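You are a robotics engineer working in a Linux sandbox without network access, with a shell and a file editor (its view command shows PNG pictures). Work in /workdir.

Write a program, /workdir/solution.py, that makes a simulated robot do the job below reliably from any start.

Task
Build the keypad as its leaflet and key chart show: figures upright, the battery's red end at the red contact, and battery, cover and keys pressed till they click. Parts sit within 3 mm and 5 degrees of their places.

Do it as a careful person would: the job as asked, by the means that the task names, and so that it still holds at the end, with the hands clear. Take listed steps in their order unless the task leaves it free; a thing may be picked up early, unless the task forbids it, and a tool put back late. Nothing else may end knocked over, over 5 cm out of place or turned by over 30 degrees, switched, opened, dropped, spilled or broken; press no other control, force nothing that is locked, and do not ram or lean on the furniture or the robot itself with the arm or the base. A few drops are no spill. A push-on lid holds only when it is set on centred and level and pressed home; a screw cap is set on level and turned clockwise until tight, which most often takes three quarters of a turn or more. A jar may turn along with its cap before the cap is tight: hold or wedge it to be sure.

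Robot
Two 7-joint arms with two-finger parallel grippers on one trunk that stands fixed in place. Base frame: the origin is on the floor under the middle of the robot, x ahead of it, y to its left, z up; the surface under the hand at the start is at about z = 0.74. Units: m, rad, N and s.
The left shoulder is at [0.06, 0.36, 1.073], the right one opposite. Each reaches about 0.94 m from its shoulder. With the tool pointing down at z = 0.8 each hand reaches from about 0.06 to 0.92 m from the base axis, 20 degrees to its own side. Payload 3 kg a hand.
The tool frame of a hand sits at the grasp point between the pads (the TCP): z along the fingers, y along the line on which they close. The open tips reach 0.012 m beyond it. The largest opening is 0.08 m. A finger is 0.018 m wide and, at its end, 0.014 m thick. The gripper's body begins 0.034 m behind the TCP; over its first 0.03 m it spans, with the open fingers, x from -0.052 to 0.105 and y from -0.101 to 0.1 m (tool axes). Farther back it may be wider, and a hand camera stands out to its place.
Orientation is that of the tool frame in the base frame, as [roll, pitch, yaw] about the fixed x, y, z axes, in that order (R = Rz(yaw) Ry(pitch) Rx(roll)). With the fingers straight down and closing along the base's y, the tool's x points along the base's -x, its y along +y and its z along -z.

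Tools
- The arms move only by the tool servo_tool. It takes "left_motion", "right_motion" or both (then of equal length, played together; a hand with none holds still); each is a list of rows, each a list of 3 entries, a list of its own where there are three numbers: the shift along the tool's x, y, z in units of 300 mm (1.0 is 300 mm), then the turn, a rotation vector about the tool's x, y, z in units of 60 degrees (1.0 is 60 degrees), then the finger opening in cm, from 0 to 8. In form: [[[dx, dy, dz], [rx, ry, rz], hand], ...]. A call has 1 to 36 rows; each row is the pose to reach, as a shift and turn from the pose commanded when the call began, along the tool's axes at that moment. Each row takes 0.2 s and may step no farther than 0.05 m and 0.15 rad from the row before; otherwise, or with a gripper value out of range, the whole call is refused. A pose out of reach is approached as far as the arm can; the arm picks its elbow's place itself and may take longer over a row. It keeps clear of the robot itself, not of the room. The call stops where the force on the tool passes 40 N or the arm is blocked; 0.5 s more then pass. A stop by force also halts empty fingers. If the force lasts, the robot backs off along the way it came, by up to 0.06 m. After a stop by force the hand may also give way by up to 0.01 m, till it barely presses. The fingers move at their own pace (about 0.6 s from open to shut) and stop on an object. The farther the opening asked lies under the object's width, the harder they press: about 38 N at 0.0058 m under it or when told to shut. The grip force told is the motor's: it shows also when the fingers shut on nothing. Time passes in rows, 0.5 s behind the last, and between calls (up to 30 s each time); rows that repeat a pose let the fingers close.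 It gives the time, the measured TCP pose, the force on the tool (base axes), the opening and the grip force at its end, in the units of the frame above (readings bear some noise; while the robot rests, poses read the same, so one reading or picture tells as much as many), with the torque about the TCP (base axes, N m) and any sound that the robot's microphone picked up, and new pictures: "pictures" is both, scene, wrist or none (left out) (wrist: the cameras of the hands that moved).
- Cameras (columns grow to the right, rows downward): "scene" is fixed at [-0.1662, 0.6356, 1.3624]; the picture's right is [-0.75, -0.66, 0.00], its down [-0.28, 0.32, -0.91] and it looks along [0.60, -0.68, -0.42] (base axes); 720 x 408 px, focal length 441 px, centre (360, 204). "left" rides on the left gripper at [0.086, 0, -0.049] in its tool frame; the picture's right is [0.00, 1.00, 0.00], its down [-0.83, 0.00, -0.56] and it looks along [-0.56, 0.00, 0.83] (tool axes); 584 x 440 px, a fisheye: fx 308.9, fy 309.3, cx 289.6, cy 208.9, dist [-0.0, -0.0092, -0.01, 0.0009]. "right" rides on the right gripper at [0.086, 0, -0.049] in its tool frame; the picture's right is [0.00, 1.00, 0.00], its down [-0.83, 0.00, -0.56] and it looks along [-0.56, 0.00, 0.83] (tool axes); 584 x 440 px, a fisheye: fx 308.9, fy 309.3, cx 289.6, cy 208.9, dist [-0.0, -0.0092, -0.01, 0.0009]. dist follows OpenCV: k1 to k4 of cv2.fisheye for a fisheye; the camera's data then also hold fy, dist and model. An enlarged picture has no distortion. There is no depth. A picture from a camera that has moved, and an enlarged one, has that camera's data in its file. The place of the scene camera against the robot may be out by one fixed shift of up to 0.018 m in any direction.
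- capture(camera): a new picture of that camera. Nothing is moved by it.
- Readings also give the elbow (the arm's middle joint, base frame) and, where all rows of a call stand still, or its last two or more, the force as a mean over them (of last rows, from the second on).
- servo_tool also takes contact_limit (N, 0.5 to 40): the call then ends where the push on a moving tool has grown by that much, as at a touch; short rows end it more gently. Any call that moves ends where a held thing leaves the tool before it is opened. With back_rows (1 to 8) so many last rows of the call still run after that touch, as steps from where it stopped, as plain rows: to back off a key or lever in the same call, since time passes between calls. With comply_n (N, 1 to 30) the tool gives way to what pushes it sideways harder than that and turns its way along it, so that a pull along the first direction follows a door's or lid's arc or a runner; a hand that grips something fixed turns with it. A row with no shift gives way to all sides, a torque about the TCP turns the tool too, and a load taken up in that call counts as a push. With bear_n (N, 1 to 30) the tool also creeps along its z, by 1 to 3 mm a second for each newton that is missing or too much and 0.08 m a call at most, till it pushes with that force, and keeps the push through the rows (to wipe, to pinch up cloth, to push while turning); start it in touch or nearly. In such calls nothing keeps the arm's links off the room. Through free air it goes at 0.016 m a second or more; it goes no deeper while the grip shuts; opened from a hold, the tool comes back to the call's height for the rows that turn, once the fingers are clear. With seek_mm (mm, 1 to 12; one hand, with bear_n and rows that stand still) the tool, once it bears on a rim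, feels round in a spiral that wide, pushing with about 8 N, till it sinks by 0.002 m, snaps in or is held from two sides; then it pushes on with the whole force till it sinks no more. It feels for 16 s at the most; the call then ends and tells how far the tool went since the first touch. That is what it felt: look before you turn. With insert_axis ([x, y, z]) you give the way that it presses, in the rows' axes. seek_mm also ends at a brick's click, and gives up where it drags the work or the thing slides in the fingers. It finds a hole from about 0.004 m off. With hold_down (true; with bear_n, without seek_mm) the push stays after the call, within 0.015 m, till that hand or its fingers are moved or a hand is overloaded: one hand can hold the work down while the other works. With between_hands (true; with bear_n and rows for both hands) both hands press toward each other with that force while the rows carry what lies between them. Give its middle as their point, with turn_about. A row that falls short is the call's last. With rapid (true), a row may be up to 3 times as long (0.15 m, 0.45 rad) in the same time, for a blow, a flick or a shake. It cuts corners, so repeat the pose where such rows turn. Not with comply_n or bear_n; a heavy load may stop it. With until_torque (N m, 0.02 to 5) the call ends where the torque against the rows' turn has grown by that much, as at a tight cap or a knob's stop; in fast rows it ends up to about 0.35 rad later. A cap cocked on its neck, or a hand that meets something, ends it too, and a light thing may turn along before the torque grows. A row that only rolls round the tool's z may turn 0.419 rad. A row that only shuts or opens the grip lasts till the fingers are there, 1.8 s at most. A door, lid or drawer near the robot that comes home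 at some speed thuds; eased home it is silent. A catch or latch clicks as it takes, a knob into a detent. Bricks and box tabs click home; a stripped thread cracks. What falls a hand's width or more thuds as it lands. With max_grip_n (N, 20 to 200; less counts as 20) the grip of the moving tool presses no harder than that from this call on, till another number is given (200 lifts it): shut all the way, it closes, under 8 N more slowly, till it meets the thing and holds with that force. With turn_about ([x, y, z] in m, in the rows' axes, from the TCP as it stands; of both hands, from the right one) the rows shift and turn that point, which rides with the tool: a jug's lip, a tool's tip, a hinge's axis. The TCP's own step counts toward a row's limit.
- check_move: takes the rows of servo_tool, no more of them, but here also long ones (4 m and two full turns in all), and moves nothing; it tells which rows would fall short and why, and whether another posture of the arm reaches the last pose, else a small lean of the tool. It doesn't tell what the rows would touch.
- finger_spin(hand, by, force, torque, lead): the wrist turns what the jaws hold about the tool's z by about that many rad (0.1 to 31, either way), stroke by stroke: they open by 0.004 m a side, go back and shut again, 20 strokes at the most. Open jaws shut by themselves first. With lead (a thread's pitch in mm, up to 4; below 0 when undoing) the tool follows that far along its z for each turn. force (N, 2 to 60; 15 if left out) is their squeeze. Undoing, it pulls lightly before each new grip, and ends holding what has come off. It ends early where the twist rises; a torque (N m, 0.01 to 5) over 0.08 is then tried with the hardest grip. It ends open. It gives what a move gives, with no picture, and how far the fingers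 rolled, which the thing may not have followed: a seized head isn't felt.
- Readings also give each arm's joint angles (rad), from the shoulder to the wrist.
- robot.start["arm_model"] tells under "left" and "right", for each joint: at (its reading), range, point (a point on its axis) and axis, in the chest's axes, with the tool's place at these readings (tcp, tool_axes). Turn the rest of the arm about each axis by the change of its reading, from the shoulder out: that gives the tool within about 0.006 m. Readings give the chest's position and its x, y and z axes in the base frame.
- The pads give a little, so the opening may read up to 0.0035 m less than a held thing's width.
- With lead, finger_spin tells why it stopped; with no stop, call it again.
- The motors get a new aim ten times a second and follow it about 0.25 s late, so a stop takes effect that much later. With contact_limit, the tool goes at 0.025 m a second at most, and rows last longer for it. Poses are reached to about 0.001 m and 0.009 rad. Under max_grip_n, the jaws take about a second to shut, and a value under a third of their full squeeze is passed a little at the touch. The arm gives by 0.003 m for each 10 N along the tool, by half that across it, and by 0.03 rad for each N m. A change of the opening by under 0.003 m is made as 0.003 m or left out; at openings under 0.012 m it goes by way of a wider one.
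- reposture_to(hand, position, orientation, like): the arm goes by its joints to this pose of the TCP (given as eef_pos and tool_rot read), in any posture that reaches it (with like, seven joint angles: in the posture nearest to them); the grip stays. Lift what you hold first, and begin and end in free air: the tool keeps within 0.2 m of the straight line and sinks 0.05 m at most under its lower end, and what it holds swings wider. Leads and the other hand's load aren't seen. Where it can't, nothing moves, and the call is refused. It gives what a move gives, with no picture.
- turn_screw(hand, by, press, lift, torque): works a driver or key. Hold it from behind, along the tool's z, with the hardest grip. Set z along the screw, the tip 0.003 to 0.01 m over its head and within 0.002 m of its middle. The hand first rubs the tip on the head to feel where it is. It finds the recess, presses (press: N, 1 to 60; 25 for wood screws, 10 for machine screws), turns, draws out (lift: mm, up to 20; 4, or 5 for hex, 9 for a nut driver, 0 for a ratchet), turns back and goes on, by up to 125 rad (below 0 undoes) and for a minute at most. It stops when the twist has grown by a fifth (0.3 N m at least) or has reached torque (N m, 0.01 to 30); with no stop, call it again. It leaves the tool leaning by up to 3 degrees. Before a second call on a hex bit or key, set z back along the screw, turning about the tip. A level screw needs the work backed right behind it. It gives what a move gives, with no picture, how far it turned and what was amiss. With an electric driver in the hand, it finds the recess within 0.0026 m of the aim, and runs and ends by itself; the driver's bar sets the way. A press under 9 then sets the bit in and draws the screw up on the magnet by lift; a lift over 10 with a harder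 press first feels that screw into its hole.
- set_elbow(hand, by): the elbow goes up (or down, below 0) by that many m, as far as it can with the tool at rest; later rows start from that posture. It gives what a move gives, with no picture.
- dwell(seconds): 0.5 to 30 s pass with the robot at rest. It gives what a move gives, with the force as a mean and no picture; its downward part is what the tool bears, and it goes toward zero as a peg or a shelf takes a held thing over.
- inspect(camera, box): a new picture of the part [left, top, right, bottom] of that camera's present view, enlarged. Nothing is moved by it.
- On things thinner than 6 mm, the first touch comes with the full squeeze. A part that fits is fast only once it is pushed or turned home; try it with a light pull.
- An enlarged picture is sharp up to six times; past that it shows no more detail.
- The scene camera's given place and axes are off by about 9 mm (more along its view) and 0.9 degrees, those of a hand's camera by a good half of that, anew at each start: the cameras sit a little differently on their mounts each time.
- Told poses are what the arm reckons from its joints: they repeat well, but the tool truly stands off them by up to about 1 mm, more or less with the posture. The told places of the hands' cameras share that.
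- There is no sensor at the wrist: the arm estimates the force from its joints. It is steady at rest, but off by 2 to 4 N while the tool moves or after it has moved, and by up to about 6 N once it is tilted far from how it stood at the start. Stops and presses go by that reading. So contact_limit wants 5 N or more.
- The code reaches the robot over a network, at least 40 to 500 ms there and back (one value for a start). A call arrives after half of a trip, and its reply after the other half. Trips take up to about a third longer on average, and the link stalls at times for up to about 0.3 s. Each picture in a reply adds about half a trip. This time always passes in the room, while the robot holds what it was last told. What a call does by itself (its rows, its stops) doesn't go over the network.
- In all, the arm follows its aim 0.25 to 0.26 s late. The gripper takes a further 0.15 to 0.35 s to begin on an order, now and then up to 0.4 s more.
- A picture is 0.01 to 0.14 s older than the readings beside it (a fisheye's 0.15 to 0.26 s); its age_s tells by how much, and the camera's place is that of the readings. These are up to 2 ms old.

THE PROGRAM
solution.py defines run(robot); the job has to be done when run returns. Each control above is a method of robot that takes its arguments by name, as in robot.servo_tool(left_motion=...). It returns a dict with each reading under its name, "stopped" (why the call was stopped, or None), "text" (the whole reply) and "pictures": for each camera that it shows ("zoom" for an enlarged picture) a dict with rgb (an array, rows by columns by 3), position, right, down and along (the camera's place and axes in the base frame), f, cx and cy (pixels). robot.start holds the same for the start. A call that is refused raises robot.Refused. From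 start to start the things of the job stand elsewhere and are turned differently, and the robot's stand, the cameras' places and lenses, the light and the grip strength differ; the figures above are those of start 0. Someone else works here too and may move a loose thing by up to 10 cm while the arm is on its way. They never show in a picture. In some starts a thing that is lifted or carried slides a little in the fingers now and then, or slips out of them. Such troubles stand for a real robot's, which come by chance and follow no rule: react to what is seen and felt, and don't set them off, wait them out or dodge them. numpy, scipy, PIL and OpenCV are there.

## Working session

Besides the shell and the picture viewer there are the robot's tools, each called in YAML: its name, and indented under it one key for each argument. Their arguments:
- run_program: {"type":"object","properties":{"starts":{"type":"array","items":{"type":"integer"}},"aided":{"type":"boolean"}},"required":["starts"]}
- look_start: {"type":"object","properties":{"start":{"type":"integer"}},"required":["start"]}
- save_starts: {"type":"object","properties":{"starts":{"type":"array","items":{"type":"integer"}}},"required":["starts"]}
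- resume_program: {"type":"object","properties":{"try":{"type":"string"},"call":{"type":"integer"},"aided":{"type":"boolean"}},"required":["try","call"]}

Start 0 reads:
time_s: 0.0
left_eef_pos: [0.6224, 0.2875, 1.0479]
left_tool_rot: [3.142, 0.0, 3.141]
left_wrist_force: [0.0, 0.0, 0.0]
left_ft_torque: [0.0, 0.0, 0.0]
left_opening: 0.0801
left_grasp_force: 0.0
left_joint angles: [0.087, 0.079, 0.042, 2.032, -0.003, 1.031, 0.131]
left_elbow: [0.166, 0.347, 1.381]
right_eef_pos: [0.6174, -0.1941, 1.0124]
right_tool_rot: [3.141, 0.0, 3.142]
right_wrist_force: [0.0, 0.0, 0.0]
right_ft_torque: [0.0, 0.0, 0.0]
right_opening: 0.0801
right_grasp_force: 0.0
right_joint angles: [0.183, 0.161, 0.11, 2.021, -0.021, 0.962, 0.304]
right_elbow: [0.187, -0.3269, 1.3718]
chest position: [0.0, 0.0, 1.0731]
chest axes: [[1.0, 0.0, 0.0], [0.0, 1.0, 0.0], [0.0, 0.0, 1.0]]
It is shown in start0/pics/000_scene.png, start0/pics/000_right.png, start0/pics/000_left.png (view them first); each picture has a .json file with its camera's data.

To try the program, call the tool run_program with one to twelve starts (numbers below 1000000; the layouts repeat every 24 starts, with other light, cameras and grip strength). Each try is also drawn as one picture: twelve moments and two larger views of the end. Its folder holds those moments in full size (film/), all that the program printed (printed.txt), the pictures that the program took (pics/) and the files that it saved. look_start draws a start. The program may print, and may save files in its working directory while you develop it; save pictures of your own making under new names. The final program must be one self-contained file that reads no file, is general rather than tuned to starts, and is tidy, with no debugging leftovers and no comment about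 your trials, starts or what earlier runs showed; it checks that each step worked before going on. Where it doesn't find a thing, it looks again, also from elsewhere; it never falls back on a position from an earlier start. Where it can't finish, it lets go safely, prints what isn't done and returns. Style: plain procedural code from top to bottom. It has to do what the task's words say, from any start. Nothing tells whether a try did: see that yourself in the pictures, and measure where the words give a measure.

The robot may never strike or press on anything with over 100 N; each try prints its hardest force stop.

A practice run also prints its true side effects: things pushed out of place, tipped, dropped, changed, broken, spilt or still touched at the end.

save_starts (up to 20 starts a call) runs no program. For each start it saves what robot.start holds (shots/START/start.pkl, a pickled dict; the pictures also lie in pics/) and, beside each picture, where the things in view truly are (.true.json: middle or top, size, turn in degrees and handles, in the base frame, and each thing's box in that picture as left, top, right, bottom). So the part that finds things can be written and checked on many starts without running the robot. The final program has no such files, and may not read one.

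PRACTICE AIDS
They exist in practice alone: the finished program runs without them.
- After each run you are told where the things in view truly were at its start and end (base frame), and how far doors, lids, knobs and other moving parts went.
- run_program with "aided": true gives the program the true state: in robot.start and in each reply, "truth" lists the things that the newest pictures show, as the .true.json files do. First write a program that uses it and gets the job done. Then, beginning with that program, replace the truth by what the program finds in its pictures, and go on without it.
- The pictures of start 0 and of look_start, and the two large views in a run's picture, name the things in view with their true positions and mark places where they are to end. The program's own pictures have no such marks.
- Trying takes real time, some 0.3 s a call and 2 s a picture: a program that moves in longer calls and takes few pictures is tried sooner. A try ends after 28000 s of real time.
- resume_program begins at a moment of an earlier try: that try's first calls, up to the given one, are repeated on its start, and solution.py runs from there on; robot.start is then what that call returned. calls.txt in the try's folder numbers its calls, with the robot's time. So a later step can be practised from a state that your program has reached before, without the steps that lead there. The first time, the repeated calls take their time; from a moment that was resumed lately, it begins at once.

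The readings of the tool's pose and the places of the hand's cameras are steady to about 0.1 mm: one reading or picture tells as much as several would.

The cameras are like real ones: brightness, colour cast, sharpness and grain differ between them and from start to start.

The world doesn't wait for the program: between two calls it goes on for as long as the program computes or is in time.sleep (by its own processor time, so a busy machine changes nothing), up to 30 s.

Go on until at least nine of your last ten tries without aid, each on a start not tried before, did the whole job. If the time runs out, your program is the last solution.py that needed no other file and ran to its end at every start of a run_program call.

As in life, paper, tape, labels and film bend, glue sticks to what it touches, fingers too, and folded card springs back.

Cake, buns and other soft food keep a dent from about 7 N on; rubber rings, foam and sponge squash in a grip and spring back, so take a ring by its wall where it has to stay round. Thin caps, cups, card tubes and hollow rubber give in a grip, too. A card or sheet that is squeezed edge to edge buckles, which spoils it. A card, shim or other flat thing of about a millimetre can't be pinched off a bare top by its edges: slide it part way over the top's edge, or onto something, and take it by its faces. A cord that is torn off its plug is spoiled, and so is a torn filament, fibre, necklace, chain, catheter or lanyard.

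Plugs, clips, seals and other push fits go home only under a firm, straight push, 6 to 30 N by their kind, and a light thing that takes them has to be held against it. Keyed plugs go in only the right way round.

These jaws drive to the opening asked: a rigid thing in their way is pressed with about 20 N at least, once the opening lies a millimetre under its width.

```bash
cd /workdir; ls -laR . | head -50; for f in start0/pics/*.json; do echo $f; cat $f; echo; done; nproc; free -g; python3 -c "import cv2, numpy, scipy; print(cv2.__version__, numpy.__version__, scipy.__version__)"; pip list 2>/dev/null
```

```text
.:
total 16
drwxr-xr-x  4 agent agent 4096 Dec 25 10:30 .
drwxr-xr-x 22 root  root  4096 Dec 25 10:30 ..
drwxr-xr-x  2 agent agent 4096 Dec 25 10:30 pics
drwxr-xr-x  3 agent agent 4096 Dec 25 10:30 start0

./pics:
total 8
drwxr-xr-x 2 agent agent 4096 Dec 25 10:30 .
drwxr-xr-x 4 agent agent 4096 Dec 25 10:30 ..

./start0:
total 12
drwxr-xr-x 3 agent agent 4096 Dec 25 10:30 .
drwxr-xr-x 4 agent agent 4096 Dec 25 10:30 ..
drwxr-xr-x 2 agent agent 4096 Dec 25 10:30 pics

./start0/pics:
total 1164
drwxr-xr-x 2 agent agent   4096 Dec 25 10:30 .
drwxr-xr-x 3 agent agent   4096 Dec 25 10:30 ..
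-rw-r--r-- 1 agent agent    269 Jan  1  1970 000_left.json
-rw-r--r-- 1 agent agent 371458 Jan  1  1970 000_left.png
-rw-r--r-- 1 agent agent    271 Jan  1  1970 000_right.json
-rw-r--r-- 1 agent agent 364944 Jan  1  1970 000_right.png
-rw-r--r-- 1 agent agent    200 Jan  1  1970 000_scene.json
-rw-r--r-- 1 agent agent 427591 Jan  1  1970 000_scene.png
start0/pics/000_left.json
{"position": [0.5371, 0.2876, 1.0973], "right": [-0.0014, 1.0, -0.0014], "down": [0.8263, 0.002, 0.5632], "along": [0.5632, -0.0004, -0.8263], "f": 308.9, "cx": 289.6, "cy": 208.9, "fy": 309.3, "dist": [-0.0, -0.0092, -0.01, 0.0009], "model": "fisheye", "age_s": 0.205}
start0/pics/000_right.json
{"position": [0.5315, -0.1946, 1.0624], "right": [-0.0011, 1.0, -0.0016], "down": [0.8259, 0.0018, 0.5638], "along": [0.5638, -0.0006, -0.8259], "f": 308.9, "cx": 289.6, "cy": 208.9, "fy": 309.3, "dist": [-0.0, -0.0092, -0.01, 0.0009], "model": "fisheye", "age_s": 0.239}
start0/pics/000_scene.json
{"position": [-0.1662, 0.6356, 1.3624], "right": [-0.7535, -0.6574, 0.0], "down": [-0.2792, 0.3201, -0.9053], "along": [0.5952, -0.6822, -0.4247], "f": 441.4, "cx": 360.0, "cy": 204.0, "age_s": 0.033}
2
               total        used        free      shared  buff/cache   available
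Mem:               3           0           3           0           0           3
Swap:              0           0           0
4.12.0 2.3.5 1.16.1
```

View /workdir/start0/pics/000_scene.png

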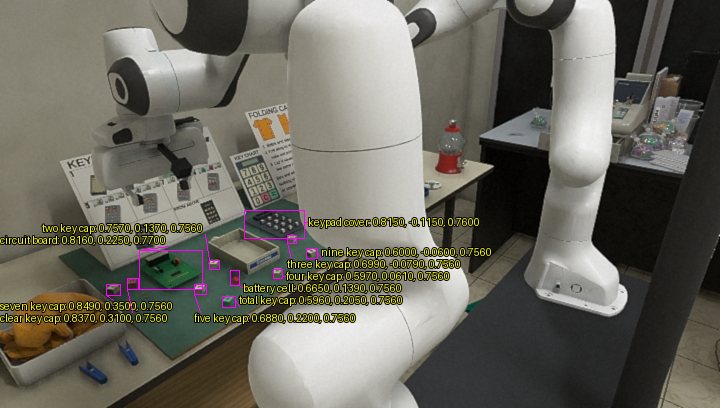

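View /workdir/start0/pics/000_right.png

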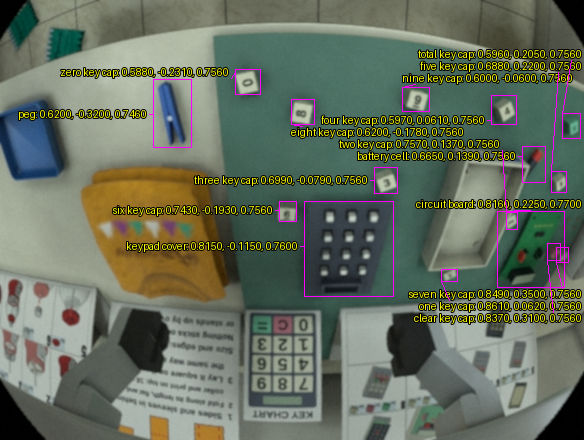

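View /workdir/start0/pics/000_left.png

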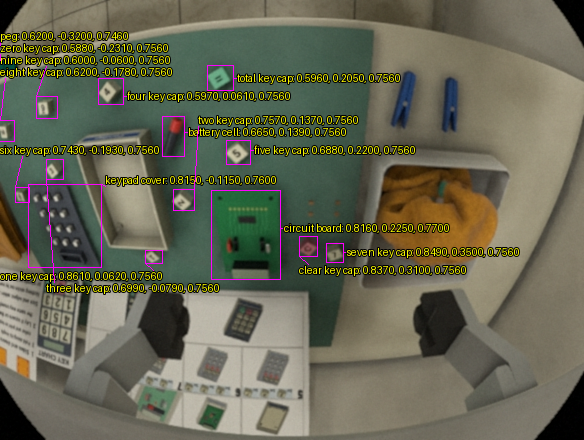

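save_starts:
  starts: [0,1,2,3,4,5,6,7,8,9,10,11]

```text
shots/0: start.pkl, pics/000_scene.true.json, pics/000_right.true.json, pics/000_left.true.json
shots/1: start.pkl, pics/000_scene.true.json, pics/000_right.true.json, pics/000_left.true.json
shots/2: start.pkl, pics/000_scene.true.json, pics/000_right.true.json, pics/000_left.true.json
shots/3: start.pkl, pics/000_scene.true.json, pics/000_right.true.json, pics/000_left.true.json
shots/4: start.pkl, pics/000_scene.true.json, pics/000_right.true.json, pics/000_left.true.json
shots/5: start.pkl, pics/000_scene.true.json, pics/000_right.true.json, pics/000_left.true.json
shots/6: start.pkl, pics/000_scene.true.json, pics/000_right.true.json, pics/000_left.true.json
shots/7: start.pkl, pics/000_scene.true.json, pics/000_right.true.json, pics/000_left.true.json
shots/8: start.pkl, pics/000_scene.true.json, pics/000_right.true.json, pics/000_left.true.json
shots/9: start.pkl, pics/000_scene.true.json, pics/000_right.true.json, pics/000_left.true.json
shots/10: start.pkl, pics/000_scene.true.json, pics/000_right.true.json, pics/000_left.true.json
shots/11: start.pkl, pics/000_scene.true.json, pics/000_right.true.json, pics/000_left.true.json
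```

look_start:
  start: 1

```text
time_s: 0.0
left_eef_pos: [0.5349, 0.298, 1.0321]
left_tool_rot: [3.141, 0.0, 3.14]
left_wrist_force: [0.0, 0.0, 0.0]
left_ft_torque: [0.0, 0.0, 0.0]
left_opening: 0.08
left_grasp_force: 0.0
left_joint angles: [0.056, -0.159, 0.073, 2.358, 0.014, 0.942, 0.117]
left_elbow: [0.0912, 0.352, 1.3981]
right_eef_pos: [0.5239, -0.1595, 1.0115]
right_tool_rot: [3.141, -0.002, 3.14]
right_wrist_force: [0.0, 0.0, 0.0]
right_ft_torque: [0.0, 0.0, 0.0]
right_opening: 0.08
right_grasp_force: 0.1
right_joint angles: [0.328, -0.052, 0.079, 2.295, 0.005, 0.901, 0.405]
right_elbow: [0.1202, -0.3332, 1.393]
chest position: [0.0001, 0.0001, 1.0729]
chest axes: [[1.0, -0.0004, 0.0], [0.0004, 1.0, 0.0], [0.0, 0.0, 1.0]]
pictures: runs/002_start1/pics/000_scene.png, runs/002_start1/pics/000_right.png, runs/002_start1/pics/000_left.png
```

save_starts:
  starts: [12,13,14,15,16,17,18,19,20,21,22,23]

```text
shots/12: start.pkl, pics/000_scene.true.json, pics/000_right.true.json, pics/000_left.true.json
shots/13: start.pkl, pics/000_scene.true.json, pics/000_right.true.json, pics/000_left.true.json
shots/14: start.pkl, pics/000_scene.true.json, pics/000_right.true.json, pics/000_left.true.json
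shots/15: start.pkl, pics/000_scene.true.json, pics/000_right.true.json, pics/000_left.true.json
shots/16: start.pkl, pics/000_scene.true.json, pics/000_right.true.json, pics/000_left.true.json
shots/17: start.pkl, pics/000_scene.true.json, pics/000_right.true.json, pics/000_left.true.json
shots/18: start.pkl, pics/000_scene.true.json, pics/000_right.true.json, pics/000_left.true.json
shots/19: start.pkl, pics/000_scene.true.json, pics/000_right.true.json, pics/000_left.true.json
shots/20: start.pkl, pics/000_scene.true.json, pics/000_right.true.json, pics/000_left.true.json
shots/21: start.pkl, pics/000_scene.true.json, pics/000_right.true.json, pics/000_left.true.json
shots/22: start.pkl, pics/000_scene.true.json, pics/000_right.true.json, pics/000_left.true.json
shots/23: start.pkl, pics/000_scene.true.json, pics/000_right.true.json, pics/000_left.true.json
```

```bash
cd /workdir; ls -R shots/0 runs; cat shots/0/pics/000_right.true.json; echo; cat shots/0/pics/000_left.true.json; python3 -c "
import pickle
s=pickle.load(open('shots/0/start.pkl','rb'))
for k,v in s.items():
    if k!='pictures': print(k,v)
for k,v in s['pictures'].items(): print(k,{a:(b.shape if a=='rgb' else b) for a,b in v.items()})
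"
```

```text
runs:
002_start1

runs/002_start1:
pics

runs/002_start1/pics:
000_left.json
000_left.png
000_right.json
000_right.png
000_scene.json
000_scene.png

shots/0:
pics
start.pkl

shots/0/pics:
000_left.json
000_left.png
000_left.true.json
000_right.json
000_right.png
000_right.true.json
000_scene.json
000_scene.png
000_scene.true.json
{"time_s": 0.0, "things": [{"name": "circuit board", "centre": [0.816, 0.225, 0.77], "size": [0.088, 0.15, 0.023], "yaw": -90.0, "tilt": 0, "foot_top_z": [0.759, 0.782], "box": [497, 211, 564, 287]}, {"name": "battery cell", "centre": [0.665, 0.139, 0.756], "size": [0.05, 0.014, 0.014], "yaw": 154.0, "tilt": 0, "foot_top_z": [0.749, 0.763], "box": [522, 146, 545, 182]}, {"name": "keypad cover", "centre": [0.815, -0.115, 0.76], "size": [0.104, 0.172, 0.022], "yaw": -90.0, "tilt": 0, "foot_top_z": [0.749, 0.771], "box": [304, 201, 393, 296]}, {"name": "seven key cap", "centre": [0.849, 0.35, 0.756], "size": [0.02, 0.018, 0.015], "yaw": 116.0, "tilt": 0, "foot_top_z": [0.749, 0.764], "box": [556, 247, 568, 262]}, {"name": "eight key cap", "centre": [0.62, -0.178, 0.756], "size": [0.02, 0.018, 0.015], "yaw": 171.0, "tilt": 0, "foot_top_z": [0.749, 0.764], "box": [291, 99, 314, 124]}, {"name": "nine key cap", "centre": [0.6, -0.06, 0.756], "size": [0.02, 0.018, 0.015], "yaw": 82.0, "tilt": 0, "foot_top_z": [0.749, 0.764], "box": [402, 87, 429, 111]}, {"name": "four key cap", "centre": [0.597, 0.061, 0.756], "size": [0.02, 0.018, 0.015], "yaw": 129.0, "tilt": 0, "foot_top_z": [0.749, 0.764], "box": [491, 95, 516, 124]}, {"name": "five key cap", "centre": [0.688, 0.22, 0.756], "size": [0.02, 0.018, 0.015], "yaw": 128.0, "tilt": 0, "foot_top_z": [0.749, 0.764], "box": [551, 171, 566, 192]}, {"name": "six key cap", "centre": [0.743, -0.193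, 0.756], "size": [0.02, 0.018, 0.015], "yaw": 86.0, "tilt": 0, "foot_top_z": [0.749, 0.764], "box": [279, 201, 296, 221]}, {"name": "one key cap", "centre": [0.861, 0.062, 0.756], "size": [0.02, 0.018, 0.015], "yaw": -58.0, "tilt": 0, "foot_top_z": [0.749, 0.764], "box": [441, 269, 457, 281]}, {"name": "two key cap", "centre": [0.757, 0.137, 0.756], "size": [0.02, 0.018, 0.015], "yaw": -140.0, "tilt": 0, "foot_top_z": [0.749, 0.764], "box": [506, 212, 517, 229]}, {"name": "three key cap", "centre": [0.699, -0.079, 0.756], "size": [0.02, 0.018, 0.015], "yaw": 115.0, "tilt": 0, "foot_top_z": [0.749, 0.764], "box": [374, 167, 397, 193]}, {"name": "zero key cap", "centre": [0.588, -0.231, 0.756], "size": [0.02, 0.018, 0.015], "yaw": 11.0, "tilt": 0, "foot_top_z": [0.749, 0.764], "box": [235, 69, 260, 94]}, {"name": "clear key cap", "centre": [0.837, 0.31, 0.756], "size": [0.02, 0.018, 0.015], "yaw": 145.0, "tilt": 0, "foot_top_z": [0.749, 0.764], "box": [547, 243, 560, 260]}, {"name": "total key cap", "centre": [0.596, 0.205, 0.756], "size": [0.02, 0.018, 0.015], "yaw": -62.0, "tilt": 0, "foot_top_z": [0.749, 0.764], "box": [562, 113, 580, 138]}, {"name": "peg", "centre": [0.62, -0.32, 0.746], "size": [0.072, 0.017, 0.012], "yaw": 5.0, "tilt": 0, "foot_top_z": [0.74, 0.752], "box": [153, 79, 191, 147]}]}
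{"time_s": 0.0, "things": [{"name": "circuit board", "centre": [0.816, 0.225, 0.77], "size": [0.088, 0.15, 0.023], "yaw": -90.0, "tilt": 0, "foot_top_z": [0.759, 0.782], "box": [211, 190, 280, 279]}, {"name": "battery cell", "centre": [0.665, 0.139, 0.756], "size": [0.05, 0.014, 0.014], "yaw": 154.0, "tilt": 0, "foot_top_z": [0.749, 0.763], "box": [162, 116, 184, 156]}, {"name": "keypad cover", "centre": [0.815, -0.115, 0.76], "size": [0.104, 0.172, 0.022], "yaw": -90.0, "tilt": 0, "foot_top_z": [0.749, 0.771], "box": [28, 184, 101, 267]}, {"name": "seven key cap", "centre": [0.849, 0.35, 0.756], "size": [0.02, 0.018, 0.015], "yaw": 116.0, "tilt": 0, "foot_top_z": [0.749, 0.764], "box": [326, 243, 343, 262]}, {"name": "eight key cap", "centre": [0.62, -0.178, 0.756], "size": [0.02, 0.018, 0.015], "yaw": 171.0, "tilt": 0, "foot_top_z": [0.749, 0.764], "box": [-3, 120, 14, 141]}, {"name": "nine key cap", "centre": [0.6, -0.06, 0.756], "size": [0.02, 0.018, 0.015], "yaw": 82.0, "tilt": 0, "foot_top_z": [0.749, 0.764], "box": [36, 96, 57, 118]}, {"name": "four key cap", "centre": [0.597, 0.061, 0.756], "size": [0.02, 0.018, 0.015], "yaw": 129.0, "tilt": 0, "foot_top_z": [0.749, 0.764], "box": [98, 78, 123, 104]}, {"name": "five key cap", "centre": [0.688, 0.22, 0.756], "size": [0.02, 0.018, 0.015], "yaw": 128.0, "tilt": 0, "foot_top_z": [0.749, 0.764], "box": [226, 140, 250, 164]}, {"name": "six key cap", "centre": [0.743, -0.193, 0.756], "size": [0.02, 0.018, 0.015], "yaw": 86.0, "tilt": 0, "foot_top_z": [0.749, 0.764], "box": [15, 187, 29, 202]}, {"name": "one key cap", "centre": [0.861, 0.062, 0.756], "size": [0.02, 0.018, 0.015], "yaw": -58.0, "tilt": 0, "foot_top_z": [0.749, 0.764], "box": [145, 250, 162, 263]}, {"name": "two key cap", "centre": [0.757, 0.137, 0.756], "size":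 [0.02, 0.018, 0.015], "yaw": -140.0, "tilt": 0, "foot_top_z": [0.749, 0.764], "box": [173, 189, 194, 210]}, {"name": "three key cap", "centre": [0.699, -0.079, 0.756], "size": [0.02, 0.018, 0.015], "yaw": 115.0, "tilt": 0, "foot_top_z": [0.749, 0.764], "box": [46, 159, 63, 179]}, {"name": "zero key cap", "centre": [0.588, -0.231, 0.756], "size": [0.02, 0.018, 0.015], "yaw": 11.0, "tilt": 0, "foot_top_z": [0.749, 0.764], "box": [-21, 107, -4, 128]}, {"name": "clear key cap", "centre": [0.837, 0.31, 0.756], "size": [0.02, 0.018, 0.015], "yaw": 145.0, "tilt": 0, "foot_top_z": [0.749, 0.764], "box": [299, 236, 317, 256]}, {"name": "total key cap", "centre": [0.596, 0.205, 0.756], "size": [0.02, 0.018, 0.015], "yaw": -62.0, "tilt": 0, "foot_top_z": [0.749, 0.764], "box": [207, 65, 233, 90]}, {"name": "peg", "centre": [0.62, -0.32, 0.746], "size": [0.072, 0.017, 0.012], "yaw": 5.0, "tilt": 0, "foot_top_z": [0.74, 0.752], "box": [-37, 114, -11, 161]}]}stopped None
text time_s: 0.0
left_eef_pos: [0.6224, 0.2875, 1.0479]
left_tool_rot: [3.142, 0.0, 3.141]
left_wrist_force: [0.0, 0.0, 0.0]
left_ft_torque: [0.0, 0.0, 0.0]
left_opening: 0.0801
left_grasp_force: 0.0
left_joint angles: [0.087, 0.079, 0.042, 2.032, -0.003, 1.031, 0.131]
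left_elbow: [0.166, 0.347, 1.381]
right_eef_pos: [0.6174, -0.1941, 1.0124]
right_tool_rot: [3.141, 0.0, 3.142]
right_wrist_force: [0.0, 0.0, 0.0]
right_ft_torque: [0.0, 0.0, 0.0]
right_opening: 0.0801
right_grasp_force: 0.0
right_joint angles: [0.183, 0.161, 0.11, 2.021, -0.021, 0.962, 0.304]
right_elbow: [0.187, -0.3269, 1.3718]
chest position: [0.0, 0.0, 1.0731]
chest axes: [[1.0, 0.0, 0.0], [0.0, 1.0, 0.0], [0.0, 0.0, 1.0]]
time_s 0.0
left_eef_pos [0.6224, 0.2875, 1.0479]
left_tool_rot [3.142, 0.0, 3.141]
left_wrist_force [0.0, 0.0, 0.0]
left_ft_torque [0.0, 0.0, 0.0]
left_opening 0.0801
left_grasp_force 0.0
left_joint angles [0.087, 0.079, 0.042, 2.032, -0.003, 1.031, 0.131]
left_elbow [0.166, 0.347, 1.381]
right_eef_pos [0.6174, -0.1941, 1.0124]
right_tool_rot [3.141, 0.0, 3.142]
right_wrist_force [0.0, 0.0, 0.0]
right_ft_torque [0.0, 0.0, 0.0]
right_opening 0.0801
right_grasp_force 0.0
right_joint angles [0.183, 0.161, 0.11, 2.021, -0.021, 0.962, 0.304]
right_elbow [0.187, -0.3269, 1.3718]
chest position [0.0, 0.0, 1.0731]
chest axes [[1.0, 0.0, 0.0], [0.0, 1.0, 0.0], [0.0, 0.0, 1.0]]
arm_model {'left': {'at': [0.08709, 0.07924, 0.04206, 2.03139, -0.00401, 1.03166, 0.13125], 'range': [[-2.86234, 2.86234], [-1.72788, 1.72788], [-2.86234, 2.86234], [0.10472, 3.03687], [-2.86234, 2.86234], [-0.57596, 3.12414], [-3.64774, 2.07694]], 'point': [[0.06, 0.36, 0.0], [0.06, 0.36, 0.0], [0.0849, 0.3578, 0.315], [0.1665, 0.3472, 0.3085], [0.5351, 0.2989, 0.1819], [0.5351, 0.2989, 0.1819], [0.6223, 0.2874, 0.0749]], 'axis': [[0.0, 0.0, -1.0], [0.087, 0.9962, 0.0], [-0.0788, 0.0069, -0.9969], [0.1287, 0.9917, -0.0033], [-0.8505, 0.1121, 0.5139], [0.1308, 0.9914, 0.0001], [0.0006, -0.0002, 1.0]], 'slides': [False, False, False, False, False, False, False], 'tcp': [0.6223, 0.2875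, -0.0251], 'tool_axes': [[-1.0, -0.0001, 0.0006], [-0.0001, 1.0, 0.0002], [-0.0006, 0.0002, -1.0]]}, 'right': {'at': [0.18291, 0.16005, 0.11048, 2.02161, -0.02129, 0.96115, 0.30404], 'range': [[-2.86234, 2.86234], [-1.72788, 1.72788], [-2.86234, 2.86234], [0.10472, 3.03687], [-2.86234, 2.86234], [-0.57596, 3.12414], [-3.64774, 2.07694]], 'point': [[0.06, -0.36, 0.0], [0.06, -0.36, 0.0], [0.1095, -0.3508, 0.312], [0.1875, -0.3272, 0.2989], [0.5334, -0.2204, 0.1466], [0.5334, -0.2204, 0.1466], [0.6173, -0.1941, 0.0396]], 'axis': [[0.0, 0.0, 1.0], [-0.1819, 0.9833, 0.0], [0.1567, 0.029, 0.9872], [-0.2877, 0.9575, 0.0176], [0.7821, 0.2455, -0.5728], [-0.2995, 0.9541, 0.0001], [-0.0002, 0.0, -1.0]], 'slides': [False, False, False, False, False, False, False], 'tcp': [0.6173, -0.1941, -0.0604], 'tool_axes': [[-1.0, -0.0001, 0.0002], [-0.0001, 1.0, 0.0], [-0.0002, 0.0, -1.0]]}}
scene {'position': array([-0.1662,  0.6356,  1.3624]), 'right': array([-0.7535, -0.6574,  0.    ]), 'down': array([-0.2792,  0.3201, -0.9053]), 'along': array([ 0.5952, -0.6822, -0.4247]), 'f': 441.4, 'cx': 360.0, 'cy': 204.0, 'age_s': 0.033, 'rgb': (408, 720, 3)}
right {'position': array([ 0.5315, -0.1946,  1.0624]), 'right': array([-0.0011,  1.    , -0.0016]), 'down': array([0.8259, 0.0018, 0.5638]), 'along': array([ 5.638e-01, -6.000e-04, -8.259e-01]), 'f': 308.9, 'cx': 289.6, 'cy': 208.9, 'fy': 309.3, 'dist': array([-0.    , -0.0092, -0.01  ,  0.0009]), 'model': 'fisheye', 'age_s': 0.239, 'rgb': (440, 584, 3)}
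left {'position': array([0.5371, 0.2876, 1.0973]), 'right': array([-0.0014,  1.    , -0.0014]), 'down': array([0.8263, 0.002 , 0.5632]), 'along': array([ 5.632e-01, -4.000e-04, -8.263e-01]), 'f': 308.9, 'cx': 289.6, 'cy': 208.9, 'fy': 309.3, 'dist': array([-0.    , -0.0092, -0.01  ,  0.0009]), 'model': 'fisheye', 'age_s': 0.205, 'rgb': (440, 584, 3)}
```

```bash
cd /workdir; mkdir -p dev; cat > dev/sheet.py <<'E'
import pickle,sys,cv2,numpy as np
for g in range(4):
    rows=[]
    for s in range(g*6,g*6+6):
        st=pickle.load(open(f'shots/{s}/start.pkl','rb'))
        P=st['pictures']
        ims=[P[k]['rgb'] for k in('right','left')]
        im=np.hstack(ims).copy()
        cv2.putText(im,str(s),(10,30),0,1,(255,0,0),2)
        rows.append(im)
    im=np.vstack([np.hstack(rows[i:i+2]) for i in (0,2,4)])
    cv2.imwrite(f'dev/sheet{g}.png',im[:,:,::-1])
E
python3 dev/sheet.py
python3 - <<'E'
import json,pickle
for s in range(24):
    T={}
    for c in('left','right','scene'):
        for t in json.load(open(f'/workdir/shots/{s}/pics/000_{c}.true.json'))['things']: T[t['name']]=t
    st=pickle.load(open(f'/workdir/shots/{s}/start.pkl','rb'))
    print(s,st['left_eef_pos'],st['right_eef_pos'], st['chest position'], st['pictures']['left']['f'], st['pictures']['scene']['position'])
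    print('   ',[(k,t['centre'],t['yaw'],t['size']) for k,t in T.items() if 'key cap' not in k])
    print('   ',sum('key cap' in k for k in T),[(k.split()[0],t['centre'][:2]) for k,t in T.items() if 'key cap' in k])
E
```

```text
0 [0.6224, 0.2875, 1.0479] [0.6174, -0.1941, 1.0124] [0.0, 0.0, 1.0731] 308.9 [-0.1662  0.6356  1.3624]
    [('circuit board', [0.816, 0.225, 0.77], -90.0, [0.088, 0.15, 0.023]), ('battery cell', [0.665, 0.139, 0.756], 154.0, [0.05, 0.014, 0.014]), ('keypad cover', [0.815, -0.115, 0.76], -90.0, [0.104, 0.172, 0.022]), ('peg', [0.62, -0.32, 0.746], 5.0, [0.072, 0.017, 0.012])]
    12 [('seven', [0.849, 0.35]), ('eight', [0.62, -0.178]), ('nine', [0.6, -0.06]), ('four', [0.597, 0.061]), ('five', [0.688, 0.22]), ('six', [0.743, -0.193]), ('one', [0.861, 0.062]), ('two', [0.757, 0.137]), ('three', [0.699, -0.079]), ('zero', [0.588, -0.231]), ('clear', [0.837, 0.31]), ('total', [0.596, 0.205])]
1 [0.5349, 0.298, 1.0321] [0.5239, -0.1595, 1.0115] [0.0001, 0.0001, 1.0729] 308.9 [-0.1815  0.724   1.4203]
    [('circuit board', [0.866, 0.325, 0.77], -90.0, [0.088, 0.15, 0.023]), ('battery cell', [0.767, 0.449, 0.756], -76.0, [0.05, 0.014, 0.014]), ('keypad cover', [0.868, -0.058, 0.76], -179.0, [0.104, 0.172, 0.022]), ('peg', [0.67, -0.22, 0.746], 5.0, [0.072, 0.017, 0.012])]
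    12 [('seven', [0.723, 0.271]), ('eight', [0.622, 0.151]), ('nine', [0.665, 0.221]), ('four', [0.631, -0.107]), ('five', [0.673, 0.263]), ('six', [0.787, 0.066]), ('one', [0.663, 0.156]), ('two', [0.623, 0.284]), ('three', [0.921, 0.207]), ('zero', [0.681, 0.069]), ('clear', [0.616, 0.373]), ('total', [0.635, 0.497])]
2 [0.5838, 0.1324, 1.068] [0.4355, -0.2962, 1.0131] [-0.0001, 0.0, 1.0731] 308.9 [0.2584 0.0131 2.1809]
    [('circuit board', [0.816, 0.025, 0.77], -90.0, [0.088, 0.15, 0.023]), ('battery cell', [0.59, 0.005, 0.756], 139.0, [0.05, 0.014, 0.014]), ('keypad cover', [0.829, -0.33, 0.76], -134.0, [0.104, 0.172, 0.022]), ('peg', [0.62, 0.22, 0.746], -6.0, [0.072, 0.017, 0.012])]
    12 [('seven', [0.597, -0.159]), ('eight', [0.895, -0.131]), ('nine', [0.635, -0.263]), ('four', [0.59, -0.2]), ('five', [0.648, -0.061]), ('six', [0.579, -0.433]), ('one', [0.783, -0.048]), ('two', [0.636, 0.152]), ('three', [0.597, -0.28]), ('zero', [0.595, -0.06]), ('clear', [0.854, -0.051]), ('total', [0.807, 0.165])]
3 [0.5662, 0.2766, 1.0245] [0.643, -0.2488, 1.0219] [-0.0002, -0.0001, 1.073] 308.9 [-0.4746 -1.6896  1.5607]
    [('circuit board', [0.816, 0.225, 0.77], -90.0, [0.088, 0.15, 0.023]), ('battery cell', [0.826, 0.355, 0.756], 35.0, [0.05, 0.014, 0.014]), ('keypad cover', [0.815, -0.115, 0.76], -90.0, [0.104, 0.172, 0.022]), ('peg', [0.62, -0.32, 0.746], 5.0, [0.072, 0.017, 0.012])]
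    12 [('seven', [0.583, 0.165]), ('eight', [0.826, -0.035]), ('nine', [0.753, -0.221]), ('four', [0.583, -0.214]), ('five', [0.73, 0.331]), ('six', [0.671, -0.067]), ('one', [0.682, 0.289]), ('two', [0.588, 0.122]), ('three', [0.584, 0.059]), ('zero', [0.616, -0.097]), ('clear', [0.82, 0.302]), ('total', [0.866, 0.101])]
4 [0.527, 0.3062, 1.0093] [0.6395, -0.1973, 1.0289] [-0.0001, -0.0, 1.073] 308.9 [-0.1995 -1.8025  1.7998]
    [('circuit board', [0.816, 0.175, 0.77], -90.0, [0.088, 0.15, 0.023]), ('battery cell', [0.583, 0.343, 0.752], 60.0, [0.05, 0.014, 0.014]), ('keypad cover', [0.815, -0.165, 0.76], -90.0, [0.104, 0.172, 0.022]), ('peg', [0.62, 0.37, 0.746], -6.0, [0.072, 0.017, 0.012])]
    12 [('seven', [0.568, 0.167]), ('eight', [0.653, -0.126]), ('nine', [0.572, -0.177]), ('four', [0.583, -0.12]), ('five', [0.871, 0.085]), ('six', [0.747, -0.268]), ('one', [0.765, 0.105]), ('two', [0.576, -0.083]), ('three', [0.873, -0.066]), ('zero', [0.658, -0.091]), ('clear', [0.729, 0.284]), ('total', [0.606, -0.006])]
5 [0.5371, 0.1705, 1.007] [0.5491, -0.3635, 1.023] [0.0002, -0.0, 1.0729] 308.9 [-0.428  -1.8468  2.1855]
    [('circuit board', [0.816, 0.125, 0.77], -90.0, [0.088, 0.15, 0.023]), ('battery cell', [0.67, 0.13, 0.756], 101.0, [0.05, 0.014, 0.014]), ('keypad cover', [0.834, -0.214, 0.76], -105.0, [0.104, 0.172, 0.022]), ('peg', [0.62, -0.42, 0.746], 5.0, [0.072, 0.017, 0.012])]
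    12 [('seven', [0.625, -0.092]), ('eight', [0.596, -0.046]), ('nine', [0.717, 0.037]), ('four', [0.708, -0.185]), ('five', [0.825, 0.237]), ('six', [0.823, -0.335]), ('one', [0.657, -0.131]), ('two', [0.593, 0.099]), ('three', [0.587, -0.33]), ('zero', [0.866, -0.084]), ('clear', [0.653, 0.253]), ('total', [0.629, 0.069])]
6 [0.4286, 0.3028, 1.0583] [0.6513, -0.1154, 1.0828] [0.0002, 0.0, 1.0731] 308.9 [0.3033 0.3349 2.1358]
    [('circuit board', [0.866, 0.325, 0.77], -90.0, [0.088, 0.15, 0.023]), ('battery cell', [0.903, 0.427, 0.756], 145.0, [0.05, 0.014, 0.014]), ('keypad cover', [0.863, -0.033, 0.76], -22.0, [0.104, 0.172, 0.022]), ('peg', [0.67, -0.22, 0.746], 5.0, [0.072, 0.017, 0.012])]
    12 [('seven', [0.618, 0.372]), ('eight', [0.617, 0.157]), ('nine', [0.704, 0.058]), ('four', [0.721, -0.06]), ('five', [0.665, 0.271]), ('six', [0.617, -0.119]), ('one', [0.632, 0.331]), ('two', [0.757, 0.412]), ('three', [0.642, 0.022]), ('zero', [0.618, 0.066]), ('clear', [0.806, 0.4]), ('total', [0.714, 0.34])]
7 [0.5904, 0.3485, 1.0285] [0.5861, -0.1573, 1.0068] [-0.0001, -0.0001, 1.073] 308.9 [0.0427 0.0969 2.1687]
    [('circuit board', [0.816, 0.225, 0.77], -90.0, [0.088, 0.15, 0.023]), ('battery cell', [0.899, 0.299, 0.756], -157.0, [0.05, 0.014, 0.014]), ('keypad cover', [0.846, -0.146, 0.76], -14.0, [0.104, 0.172, 0.022]), ('peg', [0.62, 0.42, 0.746], -6.0, [0.072, 0.017, 0.012])]
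    12 [('seven', [0.569, 0.22]), ('eight', [0.632, -0.258]), ('nine', [0.745, -0.151]), ('four', [0.602, 0.031]), ('five', [0.628, 0.251]), ('six', [0.612, -0.161]), ('one', [0.919, 0.149]), ('two', [0.66, 0.31]), ('three', [0.683, -0.034]), ('zero', [0.599, -0.214]), ('clear', [0.57, 0.106]), ('total', [0.675, 0.133])]
8 [0.4842, 0.2698, 1.0862] [0.6262, -0.138, 0.9921] [-0.0, -0.0003, 1.0729] 308.9 [-0.0988 -1.8211  1.7047]
    [('circuit board', [0.816, 0.275, 0.77], -90.0, [0.088, 0.15, 0.023]), ('battery cell', [0.58, 0.171, 0.756], -29.0, [0.05, 0.014, 0.014]), ('keypad cover', [0.819, -0.044, 0.76], -77.0, [0.104, 0.172, 0.022]), ('peg', [0.62, -0.27, 0.746], 5.0, [0.072, 0.017, 0.012])]
    12 [('seven', [0.632, 0.24]), ('eight', [0.603, -0.128]), ('nine', [0.693, 0.191]), ('four', [0.704, -0.136]), ('five', [0.776, 0.193]), ('six', [0.643, -0.153]), ('one', [0.827, 0.197]), ('two', [0.811, 0.376]), ('three', [0.571, -0.08]), ('zero', [0.807, -0.154]), ('clear', [0.565, 0.256]), ('total', [0.592, 0.319])]
9 [0.4772, 0.3494, 1.0226] [0.6147, -0.1548, 1.0962] [-0.0001, 0.0, 1.0733] 308.9 [-0.5434 -1.7799  1.9496]
    [('circuit board', [0.816, 0.325, 0.77], -90.0, [0.088, 0.15, 0.023]), ('battery cell', [0.621, 0.262, 0.756], -154.0, [0.05, 0.014, 0.014]), ('keypad cover', [0.792, -0.034, 0.76], 7.0, [0.104, 0.172, 0.022]), ('peg', [0.62, 0.52, 0.746], -6.0, [0.072, 0.017, 0.012])]
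    12 [('seven', [0.919, 0.261]), ('eight', [0.681, 0.295]), ('nine', [0.667, 0.067]), ('four', [0.573, 0.02]), ('five', [0.664, 0.412]), ('six', [0.625, -0.044]), ('one', [0.749, 0.409]), ('two', [0.567, 0.353]), ('three', [0.599, -0.151]), ('zero', [0.572, -0.088]), ('clear', [0.867, 0.451]), ('total', [0.802, 0.232])]
10 [0.5977, 0.3399, 1.0702] [0.6415, -0.2208, 1.0426] [-0.0, -0.0, 1.073] 308.9 [-0.0792 -1.8914  1.6895]
    [('circuit board', [0.816, 0.225, 0.77], -90.0, [0.088, 0.15, 0.023]), ('battery cell', [0.909, 0.133, 0.756], -90.0, [0.05, 0.014, 0.014]), ('keypad cover', [0.815, -0.115, 0.76], -90.0, [0.104, 0.172, 0.022]), ('peg', [0.62, -0.32, 0.746], 5.0, [0.072, 0.017, 0.012])]
    12 [('seven', [0.9, 0.293]), ('eight', [0.574, -0.052]), ('nine', [0.624, -0.027]), ('four', [0.634, -0.131]), ('five', [0.748, 0.314]), ('six', [0.659, -0.223]), ('one', [0.712, 0.249]), ('two', [0.611, 0.085]), ('three', [0.835, -0.192]), ('zero', [0.571, -0.171]), ('clear', [0.568, 0.097]), ('total', [0.594, 0.041])]
11 [0.5681, 0.3104, 1.0231] [0.5764, -0.1929, 1.0402] [0.0002, 0.0001, 1.0728] 308.9 [-0.0324  0.1374  2.0723]
    [('circuit board', [0.816, 0.225, 0.77], -90.0, [0.088, 0.15, 0.023]), ('battery cell', [0.748, 0.136, 0.756], -165.0, [0.05, 0.014, 0.014]), ('keypad cover', [0.823, -0.161, 0.76], -105.0, [0.104, 0.172, 0.022]), ('peg', [0.62, 0.42, 0.746], -6.0, [0.072, 0.017, 0.012])]
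    12 [('seven', [0.576, 0.088]), ('eight', [0.832, -0.025]), ('nine', [0.887, -0.05]), ('four', [0.585, -0.23]), ('five', [0.628, 0.156]), ('six', [0.689, -0.077]), ('one', [0.568, 0.244]), ('two', [0.81, 0.152]), ('three', [0.618, 0.08]), ('zero', [0.628, -0.225]), ('clear', [0.633, 0.197]), ('total', [0.576, 0.129])]
12 [0.5066, 0.1974, 1.0832] [0.4726, -0.2124, 0.9923] [0.0, -0.0, 1.073] 308.9 [0.3179 0.1873 2.1301]
    [('circuit board', [0.816, 0.175, 0.77], -90.0, [0.088, 0.15, 0.023]), ('battery cell', [0.712, 0.259, 0.756], -142.0, [0.05, 0.014, 0.014]), ('keypad cover', [0.815, -0.165, 0.76], -90.0, [0.104, 0.172, 0.022]), ('peg', [0.62, -0.37, 0.746], 5.0, [0.072, 0.017, 0.012])]
    12 [('seven', [0.823, 0.264]), ('eight', [0.753, -0.076]), ('nine', [0.605, 0.034]), ('four', [0.8, -0.26]), ('five', [0.913, 0.168]), ('six', [0.57, -0.142]), ('one', [0.607, -0.091]), ('two', [0.608, 0.139]), ('three', [0.89, -0.062]), ('zero', [0.635, -0.135]), ('clear', [0.713, 0.142]), ('total', [0.589, 0.085])]
13 [0.4196, 0.4153, 1.0788] [0.5261, -0.0864, 1.0275] [0.0, 0.0002, 1.0732] 308.9 [0.4174 0.7417 1.7525]
    [('circuit board', [0.816, 0.325, 0.77], -90.0, [0.088, 0.15, 0.023]), ('battery cell', [0.606, 0.359, 0.756], -156.0, [0.05, 0.014, 0.014]), ('keypad cover', [0.831, -0.048, 0.76], 138.0, [0.104, 0.172, 0.022]), ('peg', [0.62, -0.22, 0.746], 5.0, [0.072, 0.017, 0.012])]
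    12 [('seven', [0.696, 0.463]), ('eight', [0.701, -0.072]), ('nine', [0.906, 0.147]), ('four', [0.566, -0.002]), ('five', [0.855, 0.244]), ('six', [0.625, -0.049]), ('one', [0.571, 0.449]), ('two', [0.851, 0.456]), ('three', [0.867, 0.106]), ('zero', [0.582, -0.163]), ('clear', [0.613, 0.307]), ('total', [0.603, 0.097])]
14 [0.5489, 0.2193, 1.0695] [0.5353, -0.3098, 0.9973] [0.0, -0.0, 1.0731] 308.9 [-0.1298 -0.1466  2.1953]
    [('circuit board', [0.816, 0.125, 0.77], -90.0, [0.088, 0.15, 0.023]), ('battery cell', [0.597, 0.14, 0.756], 93.0, [0.05, 0.014, 0.014]), ('keypad cover', [0.796, -0.23, 0.76], -10.0, [0.104, 0.172, 0.022]), ('peg', [0.62, -0.42, 0.746], 5.0, [0.072, 0.017, 0.012])]
    12 [('seven', [0.706, -0.125]), ('eight', [0.888, -0.268]), ('nine', [0.607, -0.185]), ('four', [0.665, -0.197]), ('five', [0.606, 0.264]), ('six', [0.574, -0.144]), ('one', [0.7, 0.068]), ('two', [0.747, 0.22]), ('three', [0.903, -0.136]), ('zero', [0.65, -0.144]), ('clear', [0.642, 0.144]), ('total', [0.64, 0.063])]
15 [0.5383, 0.329, 0.9996] [0.5656, -0.1093, 1.0982] [-0.0001, -0.0, 1.073] 308.9 [-0.3686 -1.6162  1.6735]
    [('circuit board', [0.816, 0.325, 0.77], -90.0, [0.088, 0.15, 0.023]), ('battery cell', [0.697, 0.267, 0.756], -4.0, [0.05, 0.014, 0.014]), ('keypad cover', [0.815, -0.015, 0.76], -90.0, [0.104, 0.172, 0.022]), ('peg', [0.62, 0.52, 0.746], -6.0, [0.072, 0.017, 0.012])]
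    12 [('seven', [0.589, 0.293]), ('eight', [0.788, 0.063]), ('nine', [0.715, 0.229]), ('four', [0.58, 0.032]), ('five', [0.58, 0.482]), ('six', [0.657, -0.026]), ('one', [0.698, 0.049]), ('two', [0.875, 0.443]), ('three', [0.607, -0.042]), ('zero', [0.876, 0.143]), ('clear', [0.744, 0.432]), ('total', [0.585, 0.195])]
16 [0.4339, 0.3603, 1.0641] [0.6398, -0.1752, 1.0109] [-0.0, -0.0001, 1.0731] 308.9 [0.2024 0.6794 2.2862]
    [('circuit board', [0.816, 0.325, 0.77], -90.0, [0.088, 0.15, 0.023]), ('battery cell', [0.749, 0.39, 0.756], 137.0, [0.05, 0.014, 0.014]), ('keypad cover', [0.815, -0.015, 0.76], -90.0, [0.104, 0.172, 0.022]), ('peg', [0.62, -0.22, 0.746], 5.0, [0.072, 0.017, 0.012])]
    12 [('seven', [0.633, 0.296]), ('eight', [0.624, -0.064]), ('nine', [0.581, -0.098]), ('four', [0.904, 0.096]), ('five', [0.685, 0.341]), ('six', [0.692, 0.017]), ('one', [0.582, 0.281]), ('two', [0.6, 0.425]), ('three', [0.579, 0.054]), ('zero', [0.805, -0.129]), ('clear', [0.748, 0.251]), ('total', [0.704, 0.254])]
17 [0.4537, 0.2626, 1.0129] [0.5073, -0.0964, 1.0719] [-0.0002, 0.0, 1.0733] 308.9 [-0.163  -1.4199  2.1114]
    [('circuit board', [0.816, 0.225, 0.77], -90.0, [0.088, 0.15, 0.023]), ('battery cell', [0.687, 0.29, 0.756], 51.0, [0.05, 0.014, 0.014]), ('keypad cover', [0.815, -0.115, 0.76], -90.0, [0.104, 0.172, 0.022]), ('peg', [0.62, 0.42, 0.746], -6.0, [0.072, 0.017, 0.012])]
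    12 [('seven', [0.577, 0.183]), ('eight', [0.594, -0.249]), ('nine', [0.615, 0.069]), ('four', [0.613, -0.03]), ('five', [0.791, 0.143]), ('six', [0.833, -0.211]), ('one', [0.855, 0.298]), ('two', [0.891, 0.058]), ('three', [0.571, -0.077]), ('zero', [0.759, -0.232]), ('clear', [0.73, 0.138]), ('total', [0.818, 0.356])]
18 [0.4884, 0.302, 1.068] [0.5399, -0.2145, 1.0477] [0.0, -0.0001, 1.073] 308.9 [0.3592 0.2249 2.1863]
    [('circuit board', [0.816, 0.225, 0.77], -90.0, [0.088, 0.15, 0.023]), ('battery cell', [0.866, 0.1, 0.756], -1.0, [0.05, 0.014, 0.014]), ('keypad cover', [0.848, -0.157, 0.76], 5.0, [0.104, 0.172, 0.022]), ('peg', [0.62, -0.32, 0.746], 5.0, [0.072, 0.017, 0.012])]
    12 [('seven', [0.787, 0.138]), ('eight', [0.783, -0.039]), ('nine', [0.683, -0.023]), ('four', [0.709, -0.156]), ('five', [0.913, 0.301]), ('six', [0.575, -0.084]), ('one', [0.599, 0.196]), ('two', [0.595, 0.037]), ('three', [0.877, 0.056]), ('zero', [0.623, -0.052]), ('clear', [0.625, 0.091]), ('total', [0.704, 0.359])]
19 [0.463, 0.2636, 1.0393] [0.5673, -0.1089, 1.0653] [0.0002, 0.0, 1.073] 308.9 [-0.4731 -1.9153  1.9184]
    [('circuit board', [0.816, 0.275, 0.77], -90.0, [0.088, 0.15, 0.023]), ('battery cell', [0.9, 0.209, 0.756], 178.0, [0.05, 0.014, 0.014]), ('keypad cover', [0.815, -0.065, 0.76], -90.0, [0.104, 0.172, 0.022]), ('peg', [0.62, -0.27, 0.746], 5.0, [0.072, 0.017, 0.012])]
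    12 [('seven', [0.838, 0.409]), ('eight', [0.61, 0.248]), ('nine', [0.894, 0.081]), ('four', [0.572, -0.191]), ('five', [0.574, 0.375]), ('six', [0.834, -0.141]), ('one', [0.695, 0.214]), ('two', [0.592, 0.297]), ('three', [0.736, -0.149]), ('zero', [0.59, -0.129]), ('clear', [0.71, 0.266]), ('total', [0.607, 0.156])]
20 [0.5027, 0.1894, 1.0414] [0.6195, -0.2895, 1.0862] [-0.0002, 0.0001, 1.073] 308.9 [-0.0498  0.0348  2.0861]
    [('circuit board', [0.816, 0.025, 0.77], -90.0, [0.088, 0.15, 0.023]), ('battery cell', [0.865, -0.086, 0.756], -115.0, [0.05, 0.014, 0.014]), ('keypad cover', [0.793, -0.361, 0.76], 0.0, [0.104, 0.172, 0.022]), ('peg', [0.62, 0.22, 0.746], -6.0, [0.072, 0.017, 0.012])]
    12 [('seven', [0.752, -0.062]), ('eight', [0.635, -0.039]), ('nine', [0.693, -0.037]), ('four', [0.682, -0.249]), ('five', [0.86, 0.098]), ('six', [0.845, -0.239]), ('one', [0.59, 0.199]), ('two', [0.644, -0.227]), ('three', [0.623, -0.38]), ('zero', [0.66, -0.33]), ('clear', [0.596, 0.069]), ('total', [0.811, 0.16])]
21 [0.4592, 0.2681, 1.0252] [0.5163, -0.1392, 1.0573] [-0.0002, -0.0, 1.073] 308.9 [0.3294 0.3526 2.0392]
    [('circuit board', [0.816, 0.175, 0.77], -90.0, [0.088, 0.15, 0.023]), ('battery cell', [0.816, 0.289, 0.756], -41.0, [0.05, 0.014, 0.014]), ('keypad cover', [0.815, -0.165, 0.76], -90.0, [0.104, 0.172, 0.022]), ('peg', [0.62, 0.37, 0.746], -6.0, [0.072, 0.017, 0.012])]
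    12 [('seven', [0.877, 0.252]), ('eight', [0.62, -0.109]), ('nine', [0.615, -0.297]), ('four', [0.765, -0.25]), ('five', [0.616, 0.042]), ('six', [0.655, -0.223]), ('one', [0.632, 0.319]), ('two', [0.73, -0.077]), ('three', [0.615, -0.181]), ('zero', [0.576, 0.051]), ('clear', [0.611, 0.117]), ('total', [0.889, 0.104])]
22 [0.6177, 0.3109, 1.0635] [0.6574, -0.2348, 1.0003] [0.0001, -0.0, 1.0729] 308.9 [-0.383  -1.8286  1.4378]
    [('circuit board', [0.816, 0.225, 0.77], -90.0, [0.088, 0.15, 0.023]), ('battery cell', [0.638, 0.177, 0.756], 152.0, [0.05, 0.014, 0.014]), ('keypad cover', [0.815, -0.115, 0.76], -90.0, [0.104, 0.172, 0.022]), ('peg', [0.62, -0.32, 0.746], 5.0, [0.072, 0.017, 0.012])]
    12 [('seven', [0.879, 0.321]), ('eight', [0.639, -0.061]), ('nine', [0.572, -0.2]), ('four', [0.57, -0.138]), ('five', [0.609, 0.294]), ('six', [0.813, -0.212]), ('one', [0.593, -0.018]), ('two', [0.586, 0.05]), ('three', [0.762, -0.206]), ('zero', [0.598, -0.24]), ('clear', [0.632, 0.247]), ('total', [0.567, 0.312])]
23 [0.5603, 0.3882, 1.0601] [0.6266, -0.1337, 1.0791] [-0.0001, -0.0, 1.0731] 308.9 [-0.2699  0.6778  1.4151]
    [('circuit board', [0.816, 0.325, 0.77], -90.0, [0.088, 0.15, 0.023]), ('battery cell', [0.593, 0.398, 0.756], 136.0, [0.05, 0.014, 0.014]), ('keypad cover', [0.815, -0.015, 0.76], -90.0, [0.104, 0.172, 0.022]), ('peg', [0.62, -0.22, 0.746], 5.0, [0.072, 0.017, 0.012])]
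    12 [('seven', [0.586, 0.47]), ('eight', [0.577, -0.022]), ('nine', [0.686, 0.239]), ('four', [0.623, 0.103]), ('five', [0.57, 0.223]), ('six', [0.734, 0.079]), ('one', [0.583, 0.174]), ('two', [0.644, 0.352]), ('three', [0.635, 0.066]), ('zero', [0.804, -0.119]), ('clear', [0.599, 0.265]), ('total', [0.606, 0.341])]
```

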